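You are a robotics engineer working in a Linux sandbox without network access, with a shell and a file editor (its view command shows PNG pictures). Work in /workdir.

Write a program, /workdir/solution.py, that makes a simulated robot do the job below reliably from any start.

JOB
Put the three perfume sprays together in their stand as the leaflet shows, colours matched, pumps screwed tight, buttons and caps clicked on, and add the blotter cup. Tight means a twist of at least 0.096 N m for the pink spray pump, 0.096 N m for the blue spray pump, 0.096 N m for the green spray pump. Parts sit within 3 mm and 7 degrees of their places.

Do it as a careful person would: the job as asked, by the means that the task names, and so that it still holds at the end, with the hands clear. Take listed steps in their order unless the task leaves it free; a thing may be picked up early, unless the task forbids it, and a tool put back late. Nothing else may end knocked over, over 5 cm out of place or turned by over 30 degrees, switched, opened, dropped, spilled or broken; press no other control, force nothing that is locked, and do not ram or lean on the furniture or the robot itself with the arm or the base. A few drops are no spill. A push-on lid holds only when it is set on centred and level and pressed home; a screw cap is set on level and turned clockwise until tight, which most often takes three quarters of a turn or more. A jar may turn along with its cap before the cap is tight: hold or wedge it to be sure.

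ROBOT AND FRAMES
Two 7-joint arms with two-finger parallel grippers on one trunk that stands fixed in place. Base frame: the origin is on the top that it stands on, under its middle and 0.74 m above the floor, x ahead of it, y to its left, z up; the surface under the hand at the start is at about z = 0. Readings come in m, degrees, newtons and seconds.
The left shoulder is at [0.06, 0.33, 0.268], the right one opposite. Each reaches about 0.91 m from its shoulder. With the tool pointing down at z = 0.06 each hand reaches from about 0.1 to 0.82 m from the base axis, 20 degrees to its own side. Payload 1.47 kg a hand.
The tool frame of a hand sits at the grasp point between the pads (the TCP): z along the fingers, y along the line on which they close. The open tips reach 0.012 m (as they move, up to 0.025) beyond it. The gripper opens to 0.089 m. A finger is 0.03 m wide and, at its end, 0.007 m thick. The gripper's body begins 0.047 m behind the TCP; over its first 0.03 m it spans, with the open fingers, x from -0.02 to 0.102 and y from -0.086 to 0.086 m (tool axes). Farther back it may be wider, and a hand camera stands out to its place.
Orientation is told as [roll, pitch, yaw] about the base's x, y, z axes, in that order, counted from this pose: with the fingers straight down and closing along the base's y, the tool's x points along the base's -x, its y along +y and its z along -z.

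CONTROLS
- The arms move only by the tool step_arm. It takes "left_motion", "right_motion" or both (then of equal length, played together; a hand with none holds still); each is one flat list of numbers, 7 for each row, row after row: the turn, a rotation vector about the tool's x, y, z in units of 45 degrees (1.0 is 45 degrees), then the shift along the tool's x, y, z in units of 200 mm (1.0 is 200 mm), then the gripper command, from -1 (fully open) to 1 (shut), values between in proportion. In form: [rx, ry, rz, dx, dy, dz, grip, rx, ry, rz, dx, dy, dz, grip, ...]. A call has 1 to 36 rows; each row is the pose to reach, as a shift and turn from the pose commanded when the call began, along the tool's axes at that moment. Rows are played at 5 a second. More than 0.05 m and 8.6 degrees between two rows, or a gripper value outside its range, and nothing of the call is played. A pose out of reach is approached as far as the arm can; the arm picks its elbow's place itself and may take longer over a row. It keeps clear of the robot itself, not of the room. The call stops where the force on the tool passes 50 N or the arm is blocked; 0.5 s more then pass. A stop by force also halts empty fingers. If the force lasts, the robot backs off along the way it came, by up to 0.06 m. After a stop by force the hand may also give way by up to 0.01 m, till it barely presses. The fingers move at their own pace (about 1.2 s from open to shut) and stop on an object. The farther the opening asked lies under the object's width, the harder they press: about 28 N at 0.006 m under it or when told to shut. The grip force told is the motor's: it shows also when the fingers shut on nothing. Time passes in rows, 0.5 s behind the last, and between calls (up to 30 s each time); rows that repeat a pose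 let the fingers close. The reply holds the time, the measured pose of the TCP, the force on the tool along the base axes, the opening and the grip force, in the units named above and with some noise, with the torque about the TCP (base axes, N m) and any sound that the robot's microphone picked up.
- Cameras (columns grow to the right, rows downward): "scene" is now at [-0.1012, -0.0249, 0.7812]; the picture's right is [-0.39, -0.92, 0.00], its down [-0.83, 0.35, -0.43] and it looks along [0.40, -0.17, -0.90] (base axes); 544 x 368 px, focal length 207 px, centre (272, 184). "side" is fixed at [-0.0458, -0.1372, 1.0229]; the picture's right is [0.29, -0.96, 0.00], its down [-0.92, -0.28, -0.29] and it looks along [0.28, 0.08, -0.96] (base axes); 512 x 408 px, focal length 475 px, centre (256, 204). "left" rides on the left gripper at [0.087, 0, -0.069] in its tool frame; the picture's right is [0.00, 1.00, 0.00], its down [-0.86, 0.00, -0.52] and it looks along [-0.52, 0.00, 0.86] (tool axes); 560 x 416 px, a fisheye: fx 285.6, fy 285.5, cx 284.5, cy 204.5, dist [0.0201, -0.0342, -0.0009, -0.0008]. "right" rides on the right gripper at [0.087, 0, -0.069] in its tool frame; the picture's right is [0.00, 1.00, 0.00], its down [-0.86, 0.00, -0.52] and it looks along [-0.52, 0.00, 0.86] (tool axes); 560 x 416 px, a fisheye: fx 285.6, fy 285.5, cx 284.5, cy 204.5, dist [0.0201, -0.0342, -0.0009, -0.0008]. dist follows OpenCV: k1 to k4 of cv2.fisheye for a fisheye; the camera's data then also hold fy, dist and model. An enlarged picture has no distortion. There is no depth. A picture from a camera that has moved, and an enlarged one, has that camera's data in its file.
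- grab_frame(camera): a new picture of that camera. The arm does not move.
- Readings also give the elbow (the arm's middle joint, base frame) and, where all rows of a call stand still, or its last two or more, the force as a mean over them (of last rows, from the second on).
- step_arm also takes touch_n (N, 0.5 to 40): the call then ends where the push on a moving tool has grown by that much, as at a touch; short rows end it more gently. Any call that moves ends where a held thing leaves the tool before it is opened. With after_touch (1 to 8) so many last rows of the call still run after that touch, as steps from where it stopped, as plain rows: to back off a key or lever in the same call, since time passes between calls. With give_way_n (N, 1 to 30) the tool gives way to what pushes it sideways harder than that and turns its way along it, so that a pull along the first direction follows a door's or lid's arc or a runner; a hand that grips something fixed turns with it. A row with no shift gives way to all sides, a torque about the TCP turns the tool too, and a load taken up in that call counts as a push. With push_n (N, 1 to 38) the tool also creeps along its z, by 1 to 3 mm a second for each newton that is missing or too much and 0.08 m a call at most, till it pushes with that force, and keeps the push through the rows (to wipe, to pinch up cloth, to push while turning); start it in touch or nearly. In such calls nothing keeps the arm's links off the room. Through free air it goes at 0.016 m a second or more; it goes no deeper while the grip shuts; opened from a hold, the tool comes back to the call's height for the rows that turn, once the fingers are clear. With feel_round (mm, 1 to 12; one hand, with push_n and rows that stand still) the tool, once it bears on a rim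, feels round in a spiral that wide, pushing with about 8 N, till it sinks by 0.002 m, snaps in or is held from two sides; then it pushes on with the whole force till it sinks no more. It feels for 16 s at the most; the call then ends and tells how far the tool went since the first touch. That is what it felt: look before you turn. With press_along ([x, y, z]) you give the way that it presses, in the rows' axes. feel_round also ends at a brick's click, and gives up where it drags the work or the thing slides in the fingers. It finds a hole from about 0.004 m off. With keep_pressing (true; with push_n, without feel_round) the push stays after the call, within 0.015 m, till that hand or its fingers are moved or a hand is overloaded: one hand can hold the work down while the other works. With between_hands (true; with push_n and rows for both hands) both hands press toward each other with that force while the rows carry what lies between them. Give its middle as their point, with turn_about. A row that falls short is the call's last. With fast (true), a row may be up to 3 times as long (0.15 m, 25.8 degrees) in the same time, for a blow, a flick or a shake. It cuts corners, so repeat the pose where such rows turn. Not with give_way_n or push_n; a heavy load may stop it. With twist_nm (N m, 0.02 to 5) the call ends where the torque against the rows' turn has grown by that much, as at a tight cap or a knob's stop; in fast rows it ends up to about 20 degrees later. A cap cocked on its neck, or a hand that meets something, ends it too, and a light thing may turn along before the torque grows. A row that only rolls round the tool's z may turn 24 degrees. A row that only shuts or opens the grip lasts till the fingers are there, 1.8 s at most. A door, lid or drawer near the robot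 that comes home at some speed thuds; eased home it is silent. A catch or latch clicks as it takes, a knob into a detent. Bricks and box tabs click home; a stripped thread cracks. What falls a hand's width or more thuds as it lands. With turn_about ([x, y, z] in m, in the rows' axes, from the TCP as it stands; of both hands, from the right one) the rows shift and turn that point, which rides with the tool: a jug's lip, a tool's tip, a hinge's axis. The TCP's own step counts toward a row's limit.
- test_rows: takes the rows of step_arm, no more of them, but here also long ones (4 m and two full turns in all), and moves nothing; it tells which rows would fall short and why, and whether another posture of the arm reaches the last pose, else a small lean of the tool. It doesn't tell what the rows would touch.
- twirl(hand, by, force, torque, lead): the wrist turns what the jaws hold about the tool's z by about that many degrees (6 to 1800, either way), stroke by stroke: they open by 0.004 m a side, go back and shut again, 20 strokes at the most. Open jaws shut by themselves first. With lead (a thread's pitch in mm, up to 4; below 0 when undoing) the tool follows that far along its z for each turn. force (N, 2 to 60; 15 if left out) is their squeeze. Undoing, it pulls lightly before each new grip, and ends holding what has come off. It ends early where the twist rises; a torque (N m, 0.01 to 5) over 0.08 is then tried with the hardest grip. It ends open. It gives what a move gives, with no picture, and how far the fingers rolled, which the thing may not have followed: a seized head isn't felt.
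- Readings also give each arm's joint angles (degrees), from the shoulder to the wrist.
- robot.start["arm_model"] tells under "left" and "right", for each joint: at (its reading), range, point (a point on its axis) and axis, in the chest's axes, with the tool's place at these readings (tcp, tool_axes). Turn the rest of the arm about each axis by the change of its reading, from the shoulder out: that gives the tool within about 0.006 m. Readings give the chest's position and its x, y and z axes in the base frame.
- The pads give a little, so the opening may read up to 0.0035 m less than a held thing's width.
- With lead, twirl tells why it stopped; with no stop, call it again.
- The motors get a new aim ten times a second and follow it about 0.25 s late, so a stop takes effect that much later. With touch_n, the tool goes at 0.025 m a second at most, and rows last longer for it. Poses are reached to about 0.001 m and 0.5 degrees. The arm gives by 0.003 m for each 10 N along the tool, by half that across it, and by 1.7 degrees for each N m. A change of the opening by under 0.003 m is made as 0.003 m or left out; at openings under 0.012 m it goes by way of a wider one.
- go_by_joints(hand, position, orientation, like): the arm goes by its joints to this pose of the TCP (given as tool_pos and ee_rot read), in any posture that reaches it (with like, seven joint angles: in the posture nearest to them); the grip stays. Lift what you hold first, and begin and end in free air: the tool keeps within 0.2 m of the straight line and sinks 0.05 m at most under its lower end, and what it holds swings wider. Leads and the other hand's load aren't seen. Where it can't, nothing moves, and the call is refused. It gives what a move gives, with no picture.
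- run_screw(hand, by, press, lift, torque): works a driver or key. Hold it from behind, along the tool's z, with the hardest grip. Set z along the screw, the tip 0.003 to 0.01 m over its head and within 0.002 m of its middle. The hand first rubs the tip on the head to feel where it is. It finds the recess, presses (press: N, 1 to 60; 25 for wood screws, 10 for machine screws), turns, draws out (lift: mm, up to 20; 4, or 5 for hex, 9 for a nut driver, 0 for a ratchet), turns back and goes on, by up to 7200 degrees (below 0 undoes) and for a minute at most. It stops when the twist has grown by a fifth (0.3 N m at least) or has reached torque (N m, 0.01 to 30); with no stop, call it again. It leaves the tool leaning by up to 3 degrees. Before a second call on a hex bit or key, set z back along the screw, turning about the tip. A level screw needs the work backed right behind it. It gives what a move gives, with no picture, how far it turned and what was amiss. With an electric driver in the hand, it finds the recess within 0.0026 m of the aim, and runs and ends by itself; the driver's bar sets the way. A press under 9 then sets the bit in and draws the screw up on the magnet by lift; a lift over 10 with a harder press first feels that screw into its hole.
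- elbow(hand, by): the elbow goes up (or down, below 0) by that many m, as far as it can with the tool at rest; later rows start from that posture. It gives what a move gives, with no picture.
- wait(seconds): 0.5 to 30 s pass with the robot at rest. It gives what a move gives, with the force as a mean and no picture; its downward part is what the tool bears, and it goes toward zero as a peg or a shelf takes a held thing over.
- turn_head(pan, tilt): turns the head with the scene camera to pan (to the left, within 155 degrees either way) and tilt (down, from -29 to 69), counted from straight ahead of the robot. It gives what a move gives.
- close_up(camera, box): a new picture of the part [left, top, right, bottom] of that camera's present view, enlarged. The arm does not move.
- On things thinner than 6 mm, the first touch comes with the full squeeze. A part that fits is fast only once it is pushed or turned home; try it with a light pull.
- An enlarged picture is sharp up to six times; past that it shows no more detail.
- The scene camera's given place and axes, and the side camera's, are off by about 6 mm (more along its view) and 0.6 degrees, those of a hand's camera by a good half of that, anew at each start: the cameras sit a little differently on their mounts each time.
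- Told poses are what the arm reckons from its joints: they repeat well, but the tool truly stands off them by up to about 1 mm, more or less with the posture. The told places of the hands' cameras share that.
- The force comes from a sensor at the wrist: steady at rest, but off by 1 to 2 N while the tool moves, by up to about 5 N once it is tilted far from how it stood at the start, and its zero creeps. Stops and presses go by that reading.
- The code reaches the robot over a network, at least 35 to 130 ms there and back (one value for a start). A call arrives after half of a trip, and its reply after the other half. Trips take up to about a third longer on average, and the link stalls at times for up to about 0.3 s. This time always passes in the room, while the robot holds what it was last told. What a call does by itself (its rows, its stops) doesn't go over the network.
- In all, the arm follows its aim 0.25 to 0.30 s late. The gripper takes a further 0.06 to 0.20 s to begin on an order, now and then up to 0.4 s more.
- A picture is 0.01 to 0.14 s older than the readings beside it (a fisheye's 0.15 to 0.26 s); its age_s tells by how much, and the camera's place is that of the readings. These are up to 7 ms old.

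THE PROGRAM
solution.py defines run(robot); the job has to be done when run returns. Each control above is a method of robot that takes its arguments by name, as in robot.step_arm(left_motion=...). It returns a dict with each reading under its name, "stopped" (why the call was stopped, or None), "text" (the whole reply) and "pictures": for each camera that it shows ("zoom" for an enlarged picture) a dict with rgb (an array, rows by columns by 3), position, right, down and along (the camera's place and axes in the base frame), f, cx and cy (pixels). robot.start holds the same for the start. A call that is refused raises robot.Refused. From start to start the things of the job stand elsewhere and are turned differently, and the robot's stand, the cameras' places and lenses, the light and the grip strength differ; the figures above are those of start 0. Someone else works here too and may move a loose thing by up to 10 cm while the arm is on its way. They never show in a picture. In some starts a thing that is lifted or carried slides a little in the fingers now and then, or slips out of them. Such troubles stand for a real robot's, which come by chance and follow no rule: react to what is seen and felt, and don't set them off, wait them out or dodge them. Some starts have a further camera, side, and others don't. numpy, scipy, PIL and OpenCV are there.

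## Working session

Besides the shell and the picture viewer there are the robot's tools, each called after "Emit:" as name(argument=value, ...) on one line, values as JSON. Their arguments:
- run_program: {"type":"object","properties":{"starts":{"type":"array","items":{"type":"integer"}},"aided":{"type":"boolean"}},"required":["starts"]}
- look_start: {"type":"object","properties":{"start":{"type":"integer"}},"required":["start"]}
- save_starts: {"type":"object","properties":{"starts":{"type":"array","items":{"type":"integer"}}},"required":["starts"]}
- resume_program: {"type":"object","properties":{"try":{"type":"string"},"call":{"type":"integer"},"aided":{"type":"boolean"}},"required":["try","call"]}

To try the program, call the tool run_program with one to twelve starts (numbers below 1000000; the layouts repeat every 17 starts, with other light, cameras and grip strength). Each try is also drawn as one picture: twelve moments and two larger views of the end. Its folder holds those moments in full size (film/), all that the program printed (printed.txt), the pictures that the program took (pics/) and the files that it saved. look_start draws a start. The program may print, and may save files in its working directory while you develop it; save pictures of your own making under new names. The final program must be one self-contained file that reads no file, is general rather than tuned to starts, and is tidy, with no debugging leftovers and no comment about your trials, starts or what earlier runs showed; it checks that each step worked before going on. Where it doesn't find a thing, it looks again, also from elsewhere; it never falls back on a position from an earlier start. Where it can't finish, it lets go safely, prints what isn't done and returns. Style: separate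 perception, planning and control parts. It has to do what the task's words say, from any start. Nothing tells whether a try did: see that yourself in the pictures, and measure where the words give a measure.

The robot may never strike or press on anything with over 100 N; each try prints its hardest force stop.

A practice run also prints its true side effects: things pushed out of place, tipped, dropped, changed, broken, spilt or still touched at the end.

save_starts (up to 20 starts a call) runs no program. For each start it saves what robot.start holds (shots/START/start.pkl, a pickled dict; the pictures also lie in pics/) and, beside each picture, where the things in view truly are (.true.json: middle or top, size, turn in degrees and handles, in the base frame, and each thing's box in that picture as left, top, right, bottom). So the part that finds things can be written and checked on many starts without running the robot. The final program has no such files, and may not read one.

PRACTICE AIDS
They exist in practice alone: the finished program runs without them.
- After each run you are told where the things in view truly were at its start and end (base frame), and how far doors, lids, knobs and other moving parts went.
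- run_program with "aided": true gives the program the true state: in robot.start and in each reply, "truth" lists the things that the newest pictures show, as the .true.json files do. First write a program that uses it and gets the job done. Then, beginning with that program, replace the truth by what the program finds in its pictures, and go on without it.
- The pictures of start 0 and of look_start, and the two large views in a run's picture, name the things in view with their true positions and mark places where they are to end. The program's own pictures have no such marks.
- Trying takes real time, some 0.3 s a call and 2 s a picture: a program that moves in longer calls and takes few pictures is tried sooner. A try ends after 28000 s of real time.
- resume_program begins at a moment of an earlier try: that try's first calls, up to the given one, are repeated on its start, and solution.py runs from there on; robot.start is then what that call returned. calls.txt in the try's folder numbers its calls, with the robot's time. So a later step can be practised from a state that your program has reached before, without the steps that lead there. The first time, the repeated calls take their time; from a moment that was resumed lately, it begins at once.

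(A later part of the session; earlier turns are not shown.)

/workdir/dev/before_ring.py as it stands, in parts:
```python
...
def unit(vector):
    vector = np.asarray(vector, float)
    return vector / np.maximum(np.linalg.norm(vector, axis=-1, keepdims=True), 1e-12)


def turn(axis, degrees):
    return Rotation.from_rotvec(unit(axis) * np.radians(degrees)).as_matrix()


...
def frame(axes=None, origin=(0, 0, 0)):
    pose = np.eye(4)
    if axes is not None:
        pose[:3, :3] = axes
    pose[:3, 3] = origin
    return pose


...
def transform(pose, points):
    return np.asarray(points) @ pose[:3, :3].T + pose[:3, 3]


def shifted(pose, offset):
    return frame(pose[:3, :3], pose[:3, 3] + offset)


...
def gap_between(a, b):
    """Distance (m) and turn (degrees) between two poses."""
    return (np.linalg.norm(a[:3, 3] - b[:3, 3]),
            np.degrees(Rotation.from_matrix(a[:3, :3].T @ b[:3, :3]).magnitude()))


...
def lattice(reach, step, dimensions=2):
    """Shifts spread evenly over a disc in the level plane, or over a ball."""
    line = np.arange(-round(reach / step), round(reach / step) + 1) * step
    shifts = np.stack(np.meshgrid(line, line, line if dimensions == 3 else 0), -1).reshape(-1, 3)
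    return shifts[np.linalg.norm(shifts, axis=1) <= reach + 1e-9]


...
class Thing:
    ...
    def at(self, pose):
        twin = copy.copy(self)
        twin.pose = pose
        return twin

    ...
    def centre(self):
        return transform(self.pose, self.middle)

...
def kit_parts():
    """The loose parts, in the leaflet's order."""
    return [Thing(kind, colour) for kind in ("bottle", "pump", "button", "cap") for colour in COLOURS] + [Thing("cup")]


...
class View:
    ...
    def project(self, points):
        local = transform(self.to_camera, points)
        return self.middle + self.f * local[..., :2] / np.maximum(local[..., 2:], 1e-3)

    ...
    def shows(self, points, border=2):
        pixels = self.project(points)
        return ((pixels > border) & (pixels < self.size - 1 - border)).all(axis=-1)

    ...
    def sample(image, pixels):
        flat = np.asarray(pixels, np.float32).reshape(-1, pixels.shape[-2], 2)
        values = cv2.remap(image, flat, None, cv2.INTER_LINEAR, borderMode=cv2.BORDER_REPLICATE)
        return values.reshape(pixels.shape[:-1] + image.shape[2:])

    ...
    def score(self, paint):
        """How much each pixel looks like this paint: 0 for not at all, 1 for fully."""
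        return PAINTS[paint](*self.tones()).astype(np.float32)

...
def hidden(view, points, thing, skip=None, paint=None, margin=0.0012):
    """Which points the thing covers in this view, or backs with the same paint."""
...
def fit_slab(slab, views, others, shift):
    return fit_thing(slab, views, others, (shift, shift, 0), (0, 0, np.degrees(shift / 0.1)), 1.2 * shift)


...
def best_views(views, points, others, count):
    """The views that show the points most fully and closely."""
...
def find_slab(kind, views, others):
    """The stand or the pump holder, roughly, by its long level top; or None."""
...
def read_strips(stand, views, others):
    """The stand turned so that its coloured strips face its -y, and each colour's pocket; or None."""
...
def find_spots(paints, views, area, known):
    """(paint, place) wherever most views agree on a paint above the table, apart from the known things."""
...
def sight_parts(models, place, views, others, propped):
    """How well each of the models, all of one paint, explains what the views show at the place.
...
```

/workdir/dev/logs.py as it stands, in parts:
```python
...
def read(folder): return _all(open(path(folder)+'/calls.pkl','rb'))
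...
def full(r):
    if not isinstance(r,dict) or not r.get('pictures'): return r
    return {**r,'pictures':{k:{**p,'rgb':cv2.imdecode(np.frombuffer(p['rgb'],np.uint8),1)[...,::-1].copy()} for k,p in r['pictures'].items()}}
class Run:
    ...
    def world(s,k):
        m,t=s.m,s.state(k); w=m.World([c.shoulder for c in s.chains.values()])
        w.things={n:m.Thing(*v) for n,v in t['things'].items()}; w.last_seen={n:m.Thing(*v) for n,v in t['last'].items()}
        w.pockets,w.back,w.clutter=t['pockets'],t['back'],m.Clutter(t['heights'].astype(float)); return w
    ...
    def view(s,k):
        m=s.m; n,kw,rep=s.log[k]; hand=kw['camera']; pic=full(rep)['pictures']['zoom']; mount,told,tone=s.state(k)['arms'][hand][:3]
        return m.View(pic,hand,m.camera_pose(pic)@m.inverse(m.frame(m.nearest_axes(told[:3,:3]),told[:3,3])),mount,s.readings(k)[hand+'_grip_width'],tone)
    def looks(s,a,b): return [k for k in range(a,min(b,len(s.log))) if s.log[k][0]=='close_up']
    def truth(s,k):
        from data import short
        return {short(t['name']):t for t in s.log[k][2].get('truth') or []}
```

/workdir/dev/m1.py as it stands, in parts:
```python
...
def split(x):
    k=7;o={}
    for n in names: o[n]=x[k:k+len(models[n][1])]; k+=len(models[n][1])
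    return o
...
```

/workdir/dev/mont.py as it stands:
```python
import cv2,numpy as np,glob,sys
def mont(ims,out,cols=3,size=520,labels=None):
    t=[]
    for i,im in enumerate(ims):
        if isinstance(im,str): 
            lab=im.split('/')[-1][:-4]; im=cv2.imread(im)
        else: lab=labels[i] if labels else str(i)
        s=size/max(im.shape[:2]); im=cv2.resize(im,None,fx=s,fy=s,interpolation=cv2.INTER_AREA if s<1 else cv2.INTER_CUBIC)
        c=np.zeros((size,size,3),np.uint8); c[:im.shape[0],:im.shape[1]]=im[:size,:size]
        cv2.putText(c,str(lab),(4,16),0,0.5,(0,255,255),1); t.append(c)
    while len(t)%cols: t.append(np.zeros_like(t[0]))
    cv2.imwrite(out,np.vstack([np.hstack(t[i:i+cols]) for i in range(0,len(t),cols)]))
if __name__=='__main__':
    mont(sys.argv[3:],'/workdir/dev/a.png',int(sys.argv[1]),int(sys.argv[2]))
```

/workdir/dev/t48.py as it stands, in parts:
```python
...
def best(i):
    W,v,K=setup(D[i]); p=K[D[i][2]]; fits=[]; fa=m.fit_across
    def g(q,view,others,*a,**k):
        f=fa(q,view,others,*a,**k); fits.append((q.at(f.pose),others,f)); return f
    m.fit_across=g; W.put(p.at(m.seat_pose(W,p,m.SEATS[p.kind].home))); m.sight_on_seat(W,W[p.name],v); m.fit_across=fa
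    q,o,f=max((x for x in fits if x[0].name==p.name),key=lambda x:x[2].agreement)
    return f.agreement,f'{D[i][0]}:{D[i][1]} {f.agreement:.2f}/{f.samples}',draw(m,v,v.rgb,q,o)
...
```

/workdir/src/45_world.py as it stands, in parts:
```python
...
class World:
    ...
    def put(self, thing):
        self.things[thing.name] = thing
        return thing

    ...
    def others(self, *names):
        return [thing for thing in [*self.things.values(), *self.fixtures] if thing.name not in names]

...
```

View /workdir/dev/a.png

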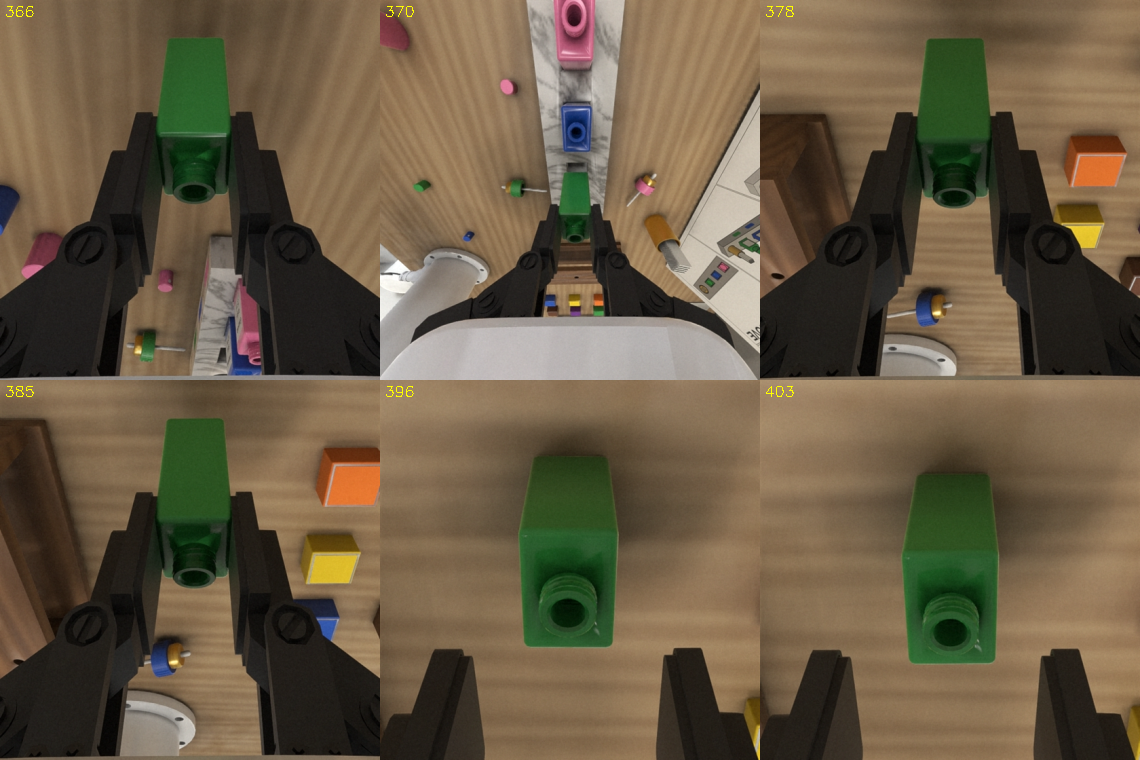

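```bash
cd /workdir && export PYTHONPATH=dev:$PYTHONPATH OMP_NUM_THREADS=1; cat dev/replay.py; cat src/30_view.py; python3 - <<'E'
from logs import *
L=read('053_start119')
print([ (k,L[k][1]['camera'][0],L[k][1]['box'][2]-L[k][1]['box'][0]) for k in range(470) if L[k][0]=='close_up' and k>240])
E
```

```text
"""Replay robot: feeds a run's log.pkl to a (changed) program, as long as the calls match."""
import pickle, sys, glob, importlib.util, types
class End(BaseException): pass
class Replay:
    class Refused(Exception): pass
    def __init__(s, folder, stop=None, loose=False):
        s.loose = loose
        s.log = pickle.load(open(f'{folder}/log.pkl', 'rb')); s.start = s.log[0][2]; s.k = 0; s.stop = stop
    def __getattr__(s, name):
        def call(**kw):
            s.k += 1
            if s.k >= len(s.log) or s.k == s.stop: raise End(f'end at {s.k}')
            n, k, r = s.log[s.k]
            if name == 'close_up' and s.loose:
                j = s.k
                while j > 0 and s.log[j - 1][0] == 'close_up': j -= 1
                near = []
                while j < len(s.log) and s.log[j][0] == 'close_up': near.append(j); j += 1
                if not near: s.k -= 1; return s.last
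                s.k = near[-1] - 1
                s.last = s.log[min(near, key=lambda j: sum(abs(a - b) for a, b in zip(s.log[j][1]['box'], kw['box'])))][2]; return s.last
            while s.loose and n == 'close_up':
                s.k += 1; n, k, r = s.log[s.k]
            if n != name: raise End(f'diverged at {s.k}: {name} vs logged {n}')
            if isinstance(r, str): raise s.Refused(r)
            return r
        return call
def load(*extra):
    m = types.ModuleType('sol')
    for f in sorted(glob.glob('/workdir/src/*.py')) + list(extra):
        exec(compile(open(f).read(), f, 'exec'), m.__dict__)
    return m


# ----------------------------------------------------------------------------
# Perception: pictures, colours and outlines
# ----------------------------------------------------------------------------

def ramp(value, low, high):
    return np.clip((value - low) / (high - low), 0, 1)


def camera_pose(picture):
    return frame(nearest_axes(np.column_stack([picture[key] for key in ("right", "down", "along")])),
                 picture["position"])


def log_tones(rgb):
    """Log red/green, log blue/green and log brightness."""
    log = np.log(rgb.astype(np.float32) + 4)
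    return log[..., 0] - log[..., 1], log[..., 2] - log[..., 1], log.mean(axis=2)


def table_tone(rgb, usual):
    """The tones of the wooden table in a picture. With the camera's usual ones known, it is told apart more sharply."""
    (red, blue, light), spread = (usual, (0.07, 0.09)) if usual else ((0.25, -0.35, np.log(130)), (0.17, 0.2))
    tones = log_tones(rgb[::4, ::4])
    wood = (np.abs(tones[0] - red) < spread[0]) & (np.abs(tones[1] - blue) < spread[1]) & (tones[2] > np.log(55))
    return [float(np.median(tone[wood])) for tone in tones] if wood.mean() > 0.03 else [red, blue, light]


class View:
    """An undistorted picture with its camera. Colours are judged against the table's."""

    def __init__(self, picture, hand, tool, mount, opening, usual_tone):
        self.rgb = np.asarray(picture["rgb"])
        self.f = picture["f"]
        self.middle = np.array([picture["cx"], picture["cy"]]) - 0.5
        self.size = np.array(self.rgb.shape[1::-1])
        self.table = table_tone(self.rgb, usual_tone)
        self.hand, self.tool, self.opening = hand, tool, opening
        self.blockers = [gripper_at(tool, opening)]
        self.set_mount(mount)

    def set_mount(self, mount):
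        self.camera = self.tool @ mount
        self.to_camera, self.eye = inverse(self.camera), self.camera[:3, 3]

    def project(self, points):
        local = transform(self.to_camera, points)
        return self.middle + self.f * local[..., :2] / np.maximum(local[..., 2:], 1e-3)

    def depth(self, points):
        return transform(self.to_camera, points)[..., 2]

    def shows(self, points, border=2):
        pixels = self.project(points)
        return ((pixels > border) & (pixels < self.size - 1 - border)).all(axis=-1)

    def ray(self, pixel):
        return unit(self.camera[:3, :3] @ np.append((np.asarray(pixel) - self.middle) / self.f, 1))

    def plane_map(self, plane):
        """Homography from (x, y, 1) in the given frame to the picture."""
        lens = np.array([[self.f, 0, self.middle[0]], [0, self.f, self.middle[1]], [0, 0, 1]])
        return lens @ (self.to_camera @ plane)[:3, [0, 1, 3]]

    @staticmethod
    def sample(image, pixels):
        flat = np.asarray(pixels, np.float32).reshape(-1, pixels.shape[-2], 2)
        values = cv2.remap(image, flat, None, cv2.INTER_LINEAR, borderMode=cv2.BORDER_REPLICATE)
        return values.reshape(pixels.shape[:-1] + image.shape[2:])

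    def paint_over(self, image, thing, value, margin):
        """Fill the thing's silhouette, grown by a margin in pixels."""
        for solid in thing.solids:
            points = transform(thing.pose, solid.skin(0.008))
            points = points[self.depth(points) > 0.025]
            if len(points) > 2:
                hull = cv2.convexHull(self.project(points).round().astype(np.int32))
                cv2.fillConvexPoly(image, hull, value)
                cv2.polylines(image, [hull], True, value, 2 * margin + 1)

    def unblocked(self):
        """1 where the picture shows the room, 0 where the gripper is in the way."""
        mask = np.ones(self.rgb.shape[:2], np.uint8)
        for blocker in self.blockers:
            self.paint_over(mask, blocker, 0, 5)
        return mask

    @functools.lru_cache(maxsize=20)
    def smooth(self):
        return cv2.GaussianBlur(self.rgb.astype(np.float32), (0, 0), 0.7)

    @functools.lru_cache(maxsize=20)
    def tones(self):
        return [tone - np.float32(level) for tone, level in zip(log_tones(self.smooth()), self.table)]

    @functools.lru_cache(maxsize=80)
    def score(self, paint):
        """How much each pixel looks like this paint: 0 for not at all, 1 for fully."""
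        return PAINTS[paint](*self.tones()).astype(np.float32)

    def find_edges(self, pixels, normals, paint, reach):
        """Where the paint ends along each outward normal: offsets (px) and how clear the edge is."""
        step, side = 0.5, 6
        count = int(np.ceil(reach / step))
        along = np.arange(-count - side, count + side + 1) * step
        profile = self.sample(self.score(paint), pixels[:, None] + along[:, None] * normals[:, None])
        total = np.cumsum(profile, axis=1)
        at = np.arange(side, len(along) - side)
        drop = ((total[:, at - 1] - total[:, at - side]) - (total[:, at + side - 1] - total[:, at])) / (side - 1)
        best = np.argmax(drop * np.exp(-0.5 * (along[at] / (1.2 * reach)) ** 2), axis=1)
        clarity = drop[np.arange(len(pixels)), best] * ((best > 0) & (best < len(at) - 1))
        offsets = along[at][best]
        window = np.arange(-side, side + 1) * step
        for _ in range(2):
            colours = self.sample(self.smooth(), pixels[:, None] + (offsets[:, None] + window)[..., None] * normals[:, None])
            inner, outer = colours[:, :2].mean(axis=1), colours[:, -2:].mean(axis=1)
            contrast = inner - outer
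            share = np.einsum("nkc,nc->nk", colours - outer[:, None], contrast)
            share = np.clip(share / np.maximum((contrast ** 2).sum(axis=1), 1)[:, None], 0, 1)
            offsets = offsets + (share.sum(axis=1) - len(window) / 2) * step
        return offsets, clarity


def whiteness(red, blue):
    return 0.83 * blue - 0.55 * red


PAINTS = {
    "pink": lambda r, b, l: ramp(r + b, 0.25, 0.55) * ramp(r, -0.05, 0.1) * ramp(b - r, 0.62, 0.45)
    * ramp(b, -0.02, 0.1) * ramp(l, -1.7, -1.3),
    "blue": lambda r, b, l: ramp(r, 0.18, 0.05) * np.maximum(
        ramp(b - r, 0.65, 1.0) * ramp(b, 0.3, 0.5) * ramp(l, -2.2, -1.8),
        0.38 * ramp(b + 0.5 * r - 0.2 * np.clip(l, -0.8, 0.3), 0.24, 0.34) * ramp(l, -1.4, -1.1)),
    "green": lambda r, b, l: ramp(np.minimum(-r - 0.05, -r - b), 0.12, 0.42) * ramp(l, -2.2, -1.8),
    "gold": lambda r, b, l: np.maximum(ramp(-b, 0.22, 0.48), 0.35 * ramp(-b, 0.06, 0.2)) * ramp(r, -0.22, -0.08),
    "white": lambda r, b, l: ramp(whiteness(r, b) + 0.3 * np.clip(l, -0.3, 0.5), 0.05, 0.3)
    * ramp(np.hypot(r + 0.16, b - 0.23), 0.4, 0.25) * ramp(l, -1.0, -0.6),
    "table": lambda r, b, l: ramp(np.hypot(r + 0.45 * b, 0.45 * (b - 0.45 * r) - 0.04 * l), 0.11, 0.06)
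    * ramp(l, -0.85, -0.6) * ramp(l, 0.55, 0.4),
    "black": lambda r, b, l: ramp(l, -0.65, -1.15),
    "walnut": lambda r, b, l: ramp(r + 0.45 * b - 0.22 * np.clip(l, -0.5, 0.2), 0.04, 0.12)
    * ramp(r + b, 0.45, 0.3) * ramp(b, -0.5, -0.35) * ramp(r, -0.08, -0.02),
}
# Gold mirrors the colour that it stands on, and glares from above: there, the end of that colour tells more.
PAINTS.update({f"gold on {colour}": lambda *tones, colour=colour: 0.8 * PAINTS["gold"](*tones) + 1 - PAINTS[colour](*tones)
               for colour in COLOURS})


def silhouette(view, pose, solid):
    """The solid's outline in the picture: its corners in pixels and in the model's frame."""
    pixels = view.project(transform(pose, solid.vertices))
    order = cv2.convexHull(pixels.astype(np.float32), returnPoints=False)[:, 0]
    return pixels[order], solid.vertices[order]


def outline_samples(view, pose, solid, count):
    """Model points spread along the solid's outline, with their outward normals in the picture."""
    pixels, corners = silhouette(view, pose, solid)
    sides = np.roll(pixels, -1, axis=0) - pixels
    lengths = np.linalg.norm(sides, axis=1) + 1e-9
    ends = np.cumsum(lengths)
    count = int(np.clip(ends[-1] / 2.5, 8, count))
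    at = (np.arange(count) + 0.5) * ends[-1] / count
    k = np.searchsorted(ends, at)
    share = 1 - (ends[k] - at) / lengths[k]
    points = corners[k] + share[:, None] * (np.roll(corners, -1, axis=0)[k] - corners[k])
    normals = unit(sides[k] @ [[0, -1], [1, 0]])
    normals *= np.sign(((pixels[k] - pixels.mean(axis=0)) * normals).sum(axis=1))[:, None]
    return points, normals
[(241, 'r', 93), (242, 'r', 90), (243, 'r', 90), (244, 'r', 92), (245, 'r', 97), (246, 'r', 97), (249, 'r', 416), (252, 'r', 416), (255, 'r', 416), (258, 'r', 416), (261, 'r', 416), (264, 'r', 416), (268, 'r', 416), (271, 'r', 416), (274, 'r', 416), (282, 'l', 416), (285, 'l', 416), (288, 'l', 416), (291, 'l', 416), (294, 'l', 416), (297, 'l', 416), (301, 'l', 416), (304, 'l', 416), (307, 'l', 416), (310, 'l', 90), (313, 'l', 90), (316, 'l', 90), (317, 'l', 90), (320, 'l', 90), (321, 'l', 95), (329, 'r', 104), (330, 'r', 101), (331, 'r', 101), (335, 'r', 90), (336, 'r', 100), (337, 'r', 97), (341, 'r', 92), (342, 'r', 97), (343, 'r', 97), (344, 'r', 98), (345, 'r', 98), (348, 'r', 93), (349, 'r', 90), (350, 'r', 95), (353, 'r', 99), (354, 'r', 97), (355, 'r', 93), (356, 'r', 90), (359, 'r', 416), (362, 'r', 416), (365, 'r', 416), (368, 'r', 416), (371, 'r', 416), (375, 'r', 416), (379, 'r', 416), (382, 'r', 416), (385, 'r', 416), (393, 'l', 416), (396, 'l', 416), (399, 'l', 416), (402, 'l', 416), (405, 'l', 416), (408, 'l', 416), (412, 'l', 416), (415, 'l', 416), (418, 'l', 416), (422, 'l', 90), (425, 'l', 94), (426, 'l', 94), (429, 'l', 90), (430, 'l', 92), (438, 'r', 94), (441, 'r', 104), (442, 'r', 105), (443, 'r', 100), (444, 'r', 101), (448, 'r', 105), (449, 'r', 101), (450, 'r', 102), (451, 'r', 99), (455, 'r', 98), (456, 'r', 97), (457, 'r', 92), (458, 'r', 94), (459, 'r', 98), (460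, 'r', 97), (463, 'r', 94), (464, 'r', 99), (467, 'r', 94), (468, 'r', 95)]
```

```bash
cd /workdir && export PYTHONPATH=dev:$PYTHONPATH OMP_NUM_THREADS=1; cat > dev/t64.py <<'E'
"""t64.py run : redo the first survey offline, with each part's best sightings"""
from logs import *
import sys
R=Run(sys.argv[1]); m=R.m; L=R.log
k0=min(R.states); W=R.world(k0)
print(k0,{n:t.centre.round(3).tolist() for n,t in W.things.items()})
T={}
for k in range(k0): 
    if isinstance(L[k][2],dict): T.update(R.truth(k))
print('not found:',[(p.name,T[p.name]['centre']) for p in m.kit_parts() if p.name not in W])
ks=R.looks(20,k0+1); wide=[k for k in ks if L[k][1]['box'][2]-L[k][1]['box'][0]==416 and k>33]
a,b=int(sys.argv[2]),int(sys.argv[3])
V={k:R.view(k) for k in ks if a<=k<=b}
wv=[V[k] for k in wide if k in V]; zv={k:V[k] for k in V if k not in wide}
w=m.World([c.shoulder for c in R.chains.values()]); w.put(W['stand']); w.put(W['holder'])
spots=m.find_spots(['blue','gold','green','pink'],wv,m.WORK_AREA,w.others())
for p in m.kit_parts():
    c=np.array(T[p.name]['centre']); sp=[s for s in spots if s[0]==p.solids[0].paint and np.hypot(*(s[1]-c)[:2])<.025]
    out=[]
    for paint,place in sp:
        near=[k for k,v in zv.items() if np.linalg.norm(v.project(place+.02*m.Z)-v.size/2)<25]
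        S=m.sight_parts([q for q in m.kit_parts() if q.solids[0].paint==paint],place,[zv[k] for k in near],w.others(),False) if len(near)>1 else []
        out.append((near,[(round(float(a),2),q.kind) for a,q,_ in S]))
    print(p.name,c,out)
E
python3 dev/t64.py 053_start119 34 246
```

```text
468 {'stand': [0.263, -0.038, 0.014], 'holder': [0.328, -0.249, 0.025], 'pink button': [0.436, -0.032, 0.007], 'green cap': [0.454, 0.25, 0.014], 'green bottle': [0.359, 0.217, 0.03], 'pink cap': [0.386, 0.026, 0.014], 'blue bottle': [0.189, 0.095, 0.03], 'pink bottle': [0.17, 0.154, 0.031], 'cup': [0.155, -0.215, 0.042], 'blue button': [0.185, -0.169, 0.007], 'blue cap': [0.153, 0.252, 0.014], 'green pump': [0.183, -0.284, 0.012], 'blue pump': [0.165, 0.019, 0.012], 'green button': [0.306, -0.39, 0.007], 'pink pump': [0.391, -0.344, 0.012]}
not found: []
pink bottle [0.17  0.154 0.031] [([117, 131, 244], [(0.84, 'bottle'), (0.34, 'bottle'), (0.42, 'cap'), (0.42, 'cap')])]
blue bottle [0.189 0.094 0.031] [([113, 130], [(0.89, 'bottle'), (0.5, 'cap'), (0.47, 'bottle'), (0.37, 'cap')])]
green bottle [0.359 0.217 0.031] [([114, 122], [(0.91, 'bottle'), (0.47, 'cap'), (0.33, 'bottle'), (0.18, 'bottle')])]
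pink pump [ 0.391 -0.346  0.012] [([], [])]
blue pump [0.165 0.019 0.012] [([129], [])]
green pump [ 0.184 -0.286  0.012] [([190], [])]
pink button [ 0.436 -0.032  0.007] [([123, 210, 231], [(0.97, 'button'), (0.72, 'button'), (0.18, 'cap'), (0.15, 'cap')])]
blue button [ 0.186 -0.17   0.007] [([186, 214, 236], [(0.96, 'button'), (0.75, 'button'), (0.19, 'cap'), (0.1, 'pump')])]
green button [ 0.307 -0.391  0.007] [([155, 218], [(0.89, 'button'), (0.6, 'button'), (0.13, 'pump'), (0.11, 'pump')])]
pink cap [0.386 0.026 0.014] [([124, 232], [(0.99, 'cap'), (0.35, 'cap'), (0.31, 'button'), (0.3, 'pump')])]
blue cap [0.153 0.252 0.014] [([], [])]
green cap [0.454 0.251 0.014] [([110], [])]
cup [ 0.155 -0.216  0.042] [([217, 241], [(0.96, 'cup'), (0.33, 'cup')])]
```

```bash
cd /workdir && export PYTHONPATH=dev:$PYTHONPATH OMP_NUM_THREADS=1; python3 - <<'E'
s=open('dev/t64.py').read()
s=s.replace("near=[k for k,v in zv.items() if np.linalg.norm(v.project(place+.02*m.Z)-v.size/2)<25]",
"""best=m.best_views(wv,place+m.lattice(0.012,0.012,3)+.02*m.Z,w.others(),4); near=[]
        for bv in best[::-1]:
            c2=[(np.linalg.norm(v.project(place+.02*m.Z)-v.size/2),k) for k,v in zv.items() if np.linalg.norm(v.eye-bv.eye)<.01]
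            if c2 and min(c2)[0]<120: near.append(min(c2)[1])
        near.sort()""")
open('dev/t64.py','w').write(s)
E
python3 dev/t64.py 053_start119 34 246 | tail -13;  python3 dev/t64.py 053_start119 247 356 | tail -13
```

```text
pink bottle [0.17  0.154 0.031] [([117, 131, 244], [(0.84, 'bottle'), (0.34, 'bottle'), (0.42, 'cap'), (0.42, 'cap')])]
blue bottle [0.189 0.094 0.031] [([113, 130, 229, 238], [(0.91, 'bottle'), (0.33, 'bottle'), (0.28, 'cap'), (0.29, 'cap')])]
green bottle [0.359 0.217 0.031] [([106, 114, 122], [(0.91, 'bottle'), (0.41, 'cap'), (0.18, 'bottle'), (0.31, 'cap')])]
pink pump [ 0.391 -0.346  0.012] [([160, 177, 195, 219], [(0.98, 'pump'), (0.46, 'button'), (0.42, 'button'), (0.43, 'pump')])]
blue pump [0.165 0.019 0.012] [([121, 129, 228, 237], [(0.95, 'pump'), (0.51, 'button'), (0.41, 'button'), (0.5, 'pump')])]
green pump [ 0.184 -0.286  0.012] [([156, 173, 190, 242], [(0.95, 'pump'), (0.4, 'button'), (0.4, 'button'), (0.42, 'pump')])]
pink button [ 0.436 -0.032  0.007] [([123, 210, 220, 231], [(0.94, 'button'), (0.64, 'button'), (0.19, 'cap'), (0.13, 'cap')])]
blue button [ 0.186 -0.17   0.007] [([186, 214, 236], [(0.96, 'button'), (0.75, 'button'), (0.19, 'cap'), (0.1, 'pump')])]
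green button [ 0.307 -0.391  0.007] [([155, 172, 192, 218], [(0.91, 'button'), (0.69, 'button'), (0.19, 'cap'), (0.11, 'pump')])]
pink cap [0.386 0.026 0.014] [([116, 124, 232, 243], [(0.95, 'cap'), (0.39, 'cap'), (0.24, 'button'), (0.28, 'button')])]
blue cap [0.153 0.252 0.014] [([98, 105, 230], [(0.98, 'cap'), (0.4, 'cap'), (0.26, 'button'), (0.38, 'button')])]
green cap [0.454 0.251 0.014] [([100, 107, 110, 115], [(0.95, 'cap'), (0.35, 'cap'), (0.26, 'button'), (0.29, 'button')])]
cup [ 0.155 -0.216  0.042] [([169, 191, 217, 241], [(0.9, 'cup'), (0.28, 'cup')])]
pink bottle [0.17  0.154 0.031] [([], [])]
blue bottle [0.189 0.094 0.031] [([], [])]
green bottle [0.359 0.217 0.031] [([], [])]
pink pump [ 0.391 -0.346  0.012] [([331], [])]
blue pump [0.165 0.019 0.012] [([], [])]
green pump [ 0.184 -0.286  0.012] [([330], [])]
pink button [ 0.436 -0.032  0.007] [([], [])]
blue button [ 0.186 -0.17   0.007] [([], [])]
green button [ 0.307 -0.391  0.007] [([], [])]
pink cap [0.386 0.026 0.014] [([], [])]
blue cap [0.153 0.252 0.014] [([], [])]
green cap [0.454 0.251 0.014] [([], [])]
cup [ 0.155 -0.216  0.042] [([], [])]
```

```bash
cd /workdir && export PYTHONPATH=dev:$PYTHONPATH OMP_NUM_THREADS=1; cat > dev/t65.py <<'E'
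"""t65.py run a b: strips reading offline"""
from logs import *
import sys,itertools
from mont import mont
R=Run(sys.argv[1]); m=R.m; L=R.log
k0=min(R.states); W=R.world(k0)
ks=R.looks(20,k0+1); wide=[k for k in ks if L[k][1]['box'][2]-L[k][1]['box'][0]==416 and k>33]
a,b=int(sys.argv[2]),int(sys.argv[3])
V={k:R.view(k) for k in ks if a<=k<=b}
wv=[V[k] for k in wide if k in V]; zv={k:V[k] for k in V if k not in wide}
w=m.World([c.shoulder for c in R.chains.values()])
slabs=[w.put(m.find_slab(kind,wv,w.fixtures)) for kind in ('stand','holder')]
slab=slabs[0]; print(m.gap_between(slab.pose,W['stand'].pose), W.pockets)
near=[]
for x in (-1,1):
  for y in (-1,1):
    pts=m.transform(slab.pose, [(x * along, y * 0.039, 0.014) for along in (0.03, 0.06, 0.09)])
    for bv in m.best_views(wv,pts,w.others(),3):
        c2=[(np.linalg.norm(v.project(pts.mean(0))-v.size/2),k) for k,v in zv.items() if np.linalg.norm(v.eye-bv.eye)<.01]
        if c2: near.append(min(c2)[1])
print(near)
N=[zv[k] for k in near]
slab=w.put(slab.at(m.fit_slab(slab,N,w.others(),.003).pose)); print(m.gap_between(slab.pose,W['stand'].pose),(slab.centre-W['stand'].centre).round(4))
r=m.read_strips(slab,N,w.others('stand')); print(r and r[1])
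ims=[];names=[]
patch = np.array([(x, -0.0365, z) for x in np.linspace(-0.011, 0.011, 5) for z in (0.013, 0.0145, 0.016)])
pose=min((slab.pose, slab.pose@m.frame(m.turn(m.Z,180))),key=lambda p:m.gap_between(p,W['stand'].pose)[1])
for k in near:
    v=zv[k]; im=v.rgb[...,::-1].copy(); o=[]
    for pk in m.POCKETS:
        P=m.transform(pose,patch+pk*m.X); h=0.011*v.f*-m.unit(v.eye-P[7])@pose[:3,1]/np.linalg.norm(v.eye-P[7])
        if h>2 and v.shows(P).any():
            o.append((pk,round(h,1),[round(float(v.sample(v.score(c),v.project(P)).mean()),2) for c in m.COLOURS]))
            for p in v.project(P)[[0,2,12,14]]: cv2.circle(im,tuple(int(q) for q in p),1,(0,0,255),-1)
    if o: print(k,o); ims.append(im); names.append(str(k))
mont(ims,'dev/a.png',3,400,names)
E
python3 dev/t65.py 053_start119 247 356; python3 dev/t65.py 053_start119 34 246
```

```text
(np.float64(0.000715308301345509), np.float64(179.8912409419147)) {'pink': -0.093, 'blue': -0.031, 'green': 0.031}
[348, 341, 320, 353, 320, 335, 349, 317, 313, 354, 321, 310]
(np.float64(0.0004267889229658856), np.float64(179.97921135810947)) [ 0.0002 -0.0004  0.    ]
None
(np.float64(0.0005358732764889457), np.float64(179.90779514789426)) {'pink': -0.093, 'blue': -0.031, 'green': 0.031}
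[221, 125, 196, 245, 132, 233, 126, 118, 246, 133]
(np.float64(0.0003741423617130646), np.float64(179.9736384206846)) [-0.0001 -0.0004  0.    ]
{'pink': -0.093, 'blue': -0.031, 'green': 0.031}
245 [(-0.031, np.float64(5.2), [0.0, 0.19, 0.0]), (0.031, np.float64(5.2), [0.0, 0.0, 0.98])]
132 [(-0.031, np.float64(4.0), [0.0, 0.12, 0.0]), (0.031, np.float64(3.8), [0.0, 0.0, 0.28])]
246 [(-0.093, np.float64(4.6), [0.98, 0.0, 0.0]), (-0.031, np.float64(4.7), [0.0, 0.51, 0.0])]
133 [(-0.093, np.float64(4.6), [0.57, 0.0, 0.0]), (-0.031, np.float64(4.6), [0.0, 0.22, 0.0]), (0.031, np.float64(4.4), [0.0, 0.0, 0.05])]Traceback (most recent call last):
  File "/workdir/dev/t65.py", line 36, in <module>
    mont(ims,'dev/a.png',3,400,names)
    ~~~~^^^^^^^^^^^^^^^^^^^^^^^^^^^^^
  File "/workdir/dev/mont.py", line 12, in mont
    cv2.imwrite(out,np.vstack([np.hstack(t[i:i+cols]) for i in range(0,len(t),cols)]))
                    ~~~~~~~~~^^^^^^^^^^^^^^^^^^^^^^^^^^^^^^^^^^^^^^^^^^^^^^^^^^^^^^^^
    return _nx.concatenate(arrs, 0, dtype=dtype, casting=casting)
           ~~~~~~~~~~~~~~~^^^^^^^^^^^^^^^^^^^^^^^^^^^^^^^^^^^^^^^
ValueError: need at least one array to concatenate
```

View /workdir/dev/a.png

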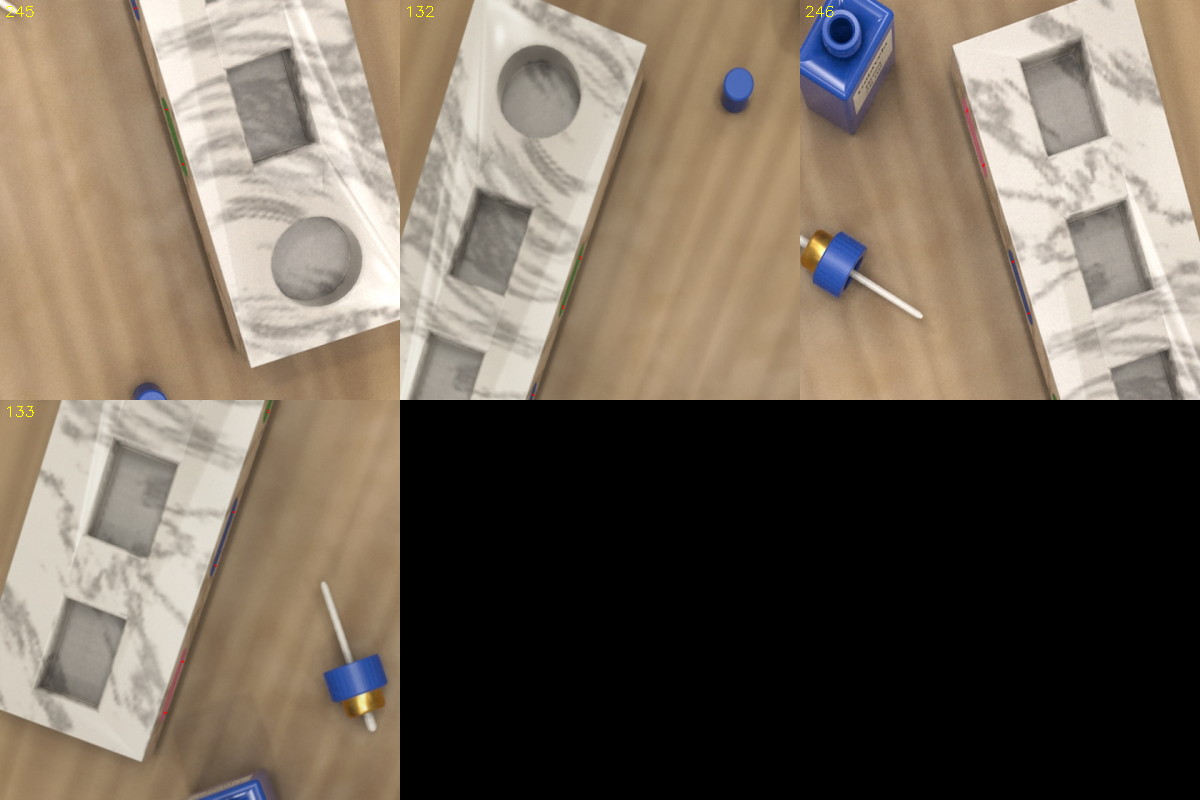

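```bash
cd /workdir && export PYTHONPATH=dev:$PYTHONPATH OMP_NUM_THREADS=1; ls runs | grep -E "^0(38|42|47|48|49|51|53|55)" | tr '\n' ' '; cat > dev/t66.py <<'E'
"""strips reading margins, old and new, with the stand's pose off by up to 0.8 mm"""
from logs import *
import sys,itertools,os
def merits(m,stand,views,others,new):
    zs=np.linspace(0.0095,0.0195,5) if new else (0.013,0.0145,0.016)
    patch=np.array([(x,-0.0365,z) for x in np.linspace(-0.011,0.011,5) for z in zs]); out=[]; H=0
    for pose in (stand.pose, stand.pose@m.frame(m.turn(m.Z,180))):
        scores,weights=np.zeros((3,3)),np.full((3,1),1.0)
        for view,(k,pocket) in itertools.product(views,enumerate(m.POCKETS)):
            points=m.transform(pose,patch+pocket*m.X); c=points.mean(0)
            height=0.011*view.f*-m.unit(view.eye-c)@pose[:3,1]/np.linalg.norm(view.eye-c)
            shown=view.shows(points)&(height>2)
            for other in others+view.blockers:
                if shown.any(): shown&=~m.hidden(view,points,other)
            if not shown.any(): continue
            if pose is stand.pose: H=max(H,height)
            S=np.array([view.sample(view.score(c),view.project(points))*shown for c in m.COLOURS])
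            if new:
                scores[k]+=min(height,8)*S.reshape(3,5,-1).max(2).mean(1); weights[k]+=min(height,8)*shown.reshape(5,-1).any(1).mean()
            else:
                scores[k]+=min(height,8)*S.mean(1); weights[k]+=min(height,8)*shown.mean()
        for order in itertools.permutations(range(3)): out.append((scores/weights)[order,range(3)].sum())
    return out[0],out[0]-max(out[1:]),H
for f in sys.argv[1:]:
    R=Run(f); m=R.m; L=R.log
    k0=min(R.states); W=R.world(k0)
    ks=R.looks(20,min(k0+1,250)); wide=[k for k in ks if L[k][1]['box'][2]-L[k][1]['box'][0]==416 and 33<k<110]
    V={k:R.view(k) for k in ks if k>33}
    wv=[V[k] for k in wide]; zv={k:V[k] for k in V if k not in wide}
    w=m.World([c.shoulder for c in R.chains.values()]); slab=w.put(W['stand'])
    near=[]
    for x in (-1,1):
      for y in (-1,1):
        pts=m.transform(slab.pose,[(x*along,y*0.039,0.014) for along in (0.03,0.06,0.09)])
        for bv in m.best_views(wv,pts,w.others(),3):
            c2=[(np.linalg.norm(v.project(pts.mean(0))-v.size/2),k) for k,v in zv.items() if np.linalg.norm(v.eye-bv.eye)<.01]
            if c2: near.append(zv[min(c2)[1]])
    o=[]
    for new in (0,1):
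        r=np.array([merits(m,slab.at(m.shifted(slab.pose,d*slab.pose[:3,1])),near,w.others('stand'),new) for d in (-.0008,0,.0008)])
        o.append(f"{'new' if new else 'old'} merit {r[1,0]:.1f}/{r[:,0].min():.1f} lead {r[1,1]:.1f}/{r[:,1].min():.1f}")
    print(f,int(f.split('start')[1])%17,f"x{slab.centre[0]:.2f} h{r[1,2]:.0f}",*o,flush=True)
E
F=$(ls runs | grep -E "^0(47|48|49|51|53|55)"); echo $F | xargs -n 5 -P 2 python3 dev/t66.py
```

```text
038_start21 038_start22 038_start24 038_start25 042_start24 042_start28 042_start29 042_start34 047_start19 047_start20 047_start23 047_start35 048_start26 048_start27 048_start30 048_start31 049_start24 049_start32 049_start33 049_start41 051_start101 051_start102 051_start103 051_start104 053_start105 053_start109 053_start115 053_start119 055_start215 055_start216 048_start27 10 x0.31 h14 old merit 2.9/2.6 lead 1.9/1.6 new merit 2.9/2.9 lead 1.9/1.9
047_start19 2 x0.32 h9 old merit 2.8/2.2 lead 1.9/1.3 new merit 2.8/2.8 lead 1.9/1.9
048_start30 13 x0.32 h9 old merit 2.7/1.9 lead 1.8/1.2 new merit 2.9/2.9 lead 1.9/1.9
047_start20 3 x0.31 h9 old merit 2.8/1.9 lead 1.9/1.2 new merit 2.8/2.8 lead 1.9/1.8
048_start31 14 x0.32 h9 old merit 2.8/2.0 lead 1.9/1.3 new merit 2.8/2.8 lead 1.9/1.9
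047_start23 6 x0.30 h8 old merit 2.7/1.5 lead 1.7/0.9 new merit 2.8/2.8 lead 1.9/1.9
049_start24 7 x0.32 h10 old merit 2.8/2.2 lead 1.9/1.4 new merit 2.9/2.9 lead 1.9/1.9
047_start35 1 x0.32 h9 old merit 2.9/2.3 lead 1.9/1.4 new merit 2.9/2.9 lead 1.9/1.9
049_start32 15 x0.31 h11 old merit 2.7/2.7 lead 1.8/1.8 new merit 2.7/2.7 lead 1.8/1.8
048_start26 9 x0.31 h8 old merit 2.7/1.2 lead 1.7/0.7 new merit 2.8/2.8 lead 1.9/1.8
049_start33 16 x0.32 h9 old merit 2.7/1.6 lead 1.8/1.0 new merit 2.8/2.8 lead 1.9/1.9
051_start104 2 x0.32 h9 old merit 2.8/1.9 lead 1.9/1.1 new merit 2.8/2.8 lead 1.9/1.9
049_start41 7 x0.33 h10 old merit 2.3/1.4 lead 1.4/0.7 new merit 2.8/2.7 lead 1.8/1.8
053_start105 3 x0.31 h8 old merit 2.7/1.6 lead 1.8/1.0 new merit 2.7/2.7 lead 1.8/1.8
053_start109 7 x0.33 h10 old merit 2.6/1.8 lead 1.7/1.2 new merit 2.8/2.8 lead 1.9/1.9
051_start101 16 x0.32 h9 old merit 2.8/2.2 lead 1.9/1.4 new merit 2.8/2.8 lead 1.9/1.8
053_start115 13 x0.33 h9 old merit 2.7/2.0 lead 1.8/1.2 new merit 2.7/2.6 lead 1.8/1.7
051_start102 0 x0.26 h5 old merit 2.3/0.7 lead 1.4/0.3 new merit 2.4/2.2 lead 1.5/1.3
053_start119 0 x0.26 h5 old merit 1.6/0.8 lead 1.0/0.4 new merit 2.3/1.4 lead 1.4/0.8
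051_start103 1 x0.32 h9 old merit 2.8/1.9 lead 1.9/1.2 new merit 2.9/2.9 lead 1.9/1.9
055_start215 11 x0.33 h10 old merit 2.8/2.3 lead 1.9/1.4 new merit 2.8/2.7 lead 1.9/1.8
055_start216 12 x0.36 h11 old merit 2.9/2.7 lead 1.9/1.7 new merit 2.9/2.9 lead 1.9/1.9
```

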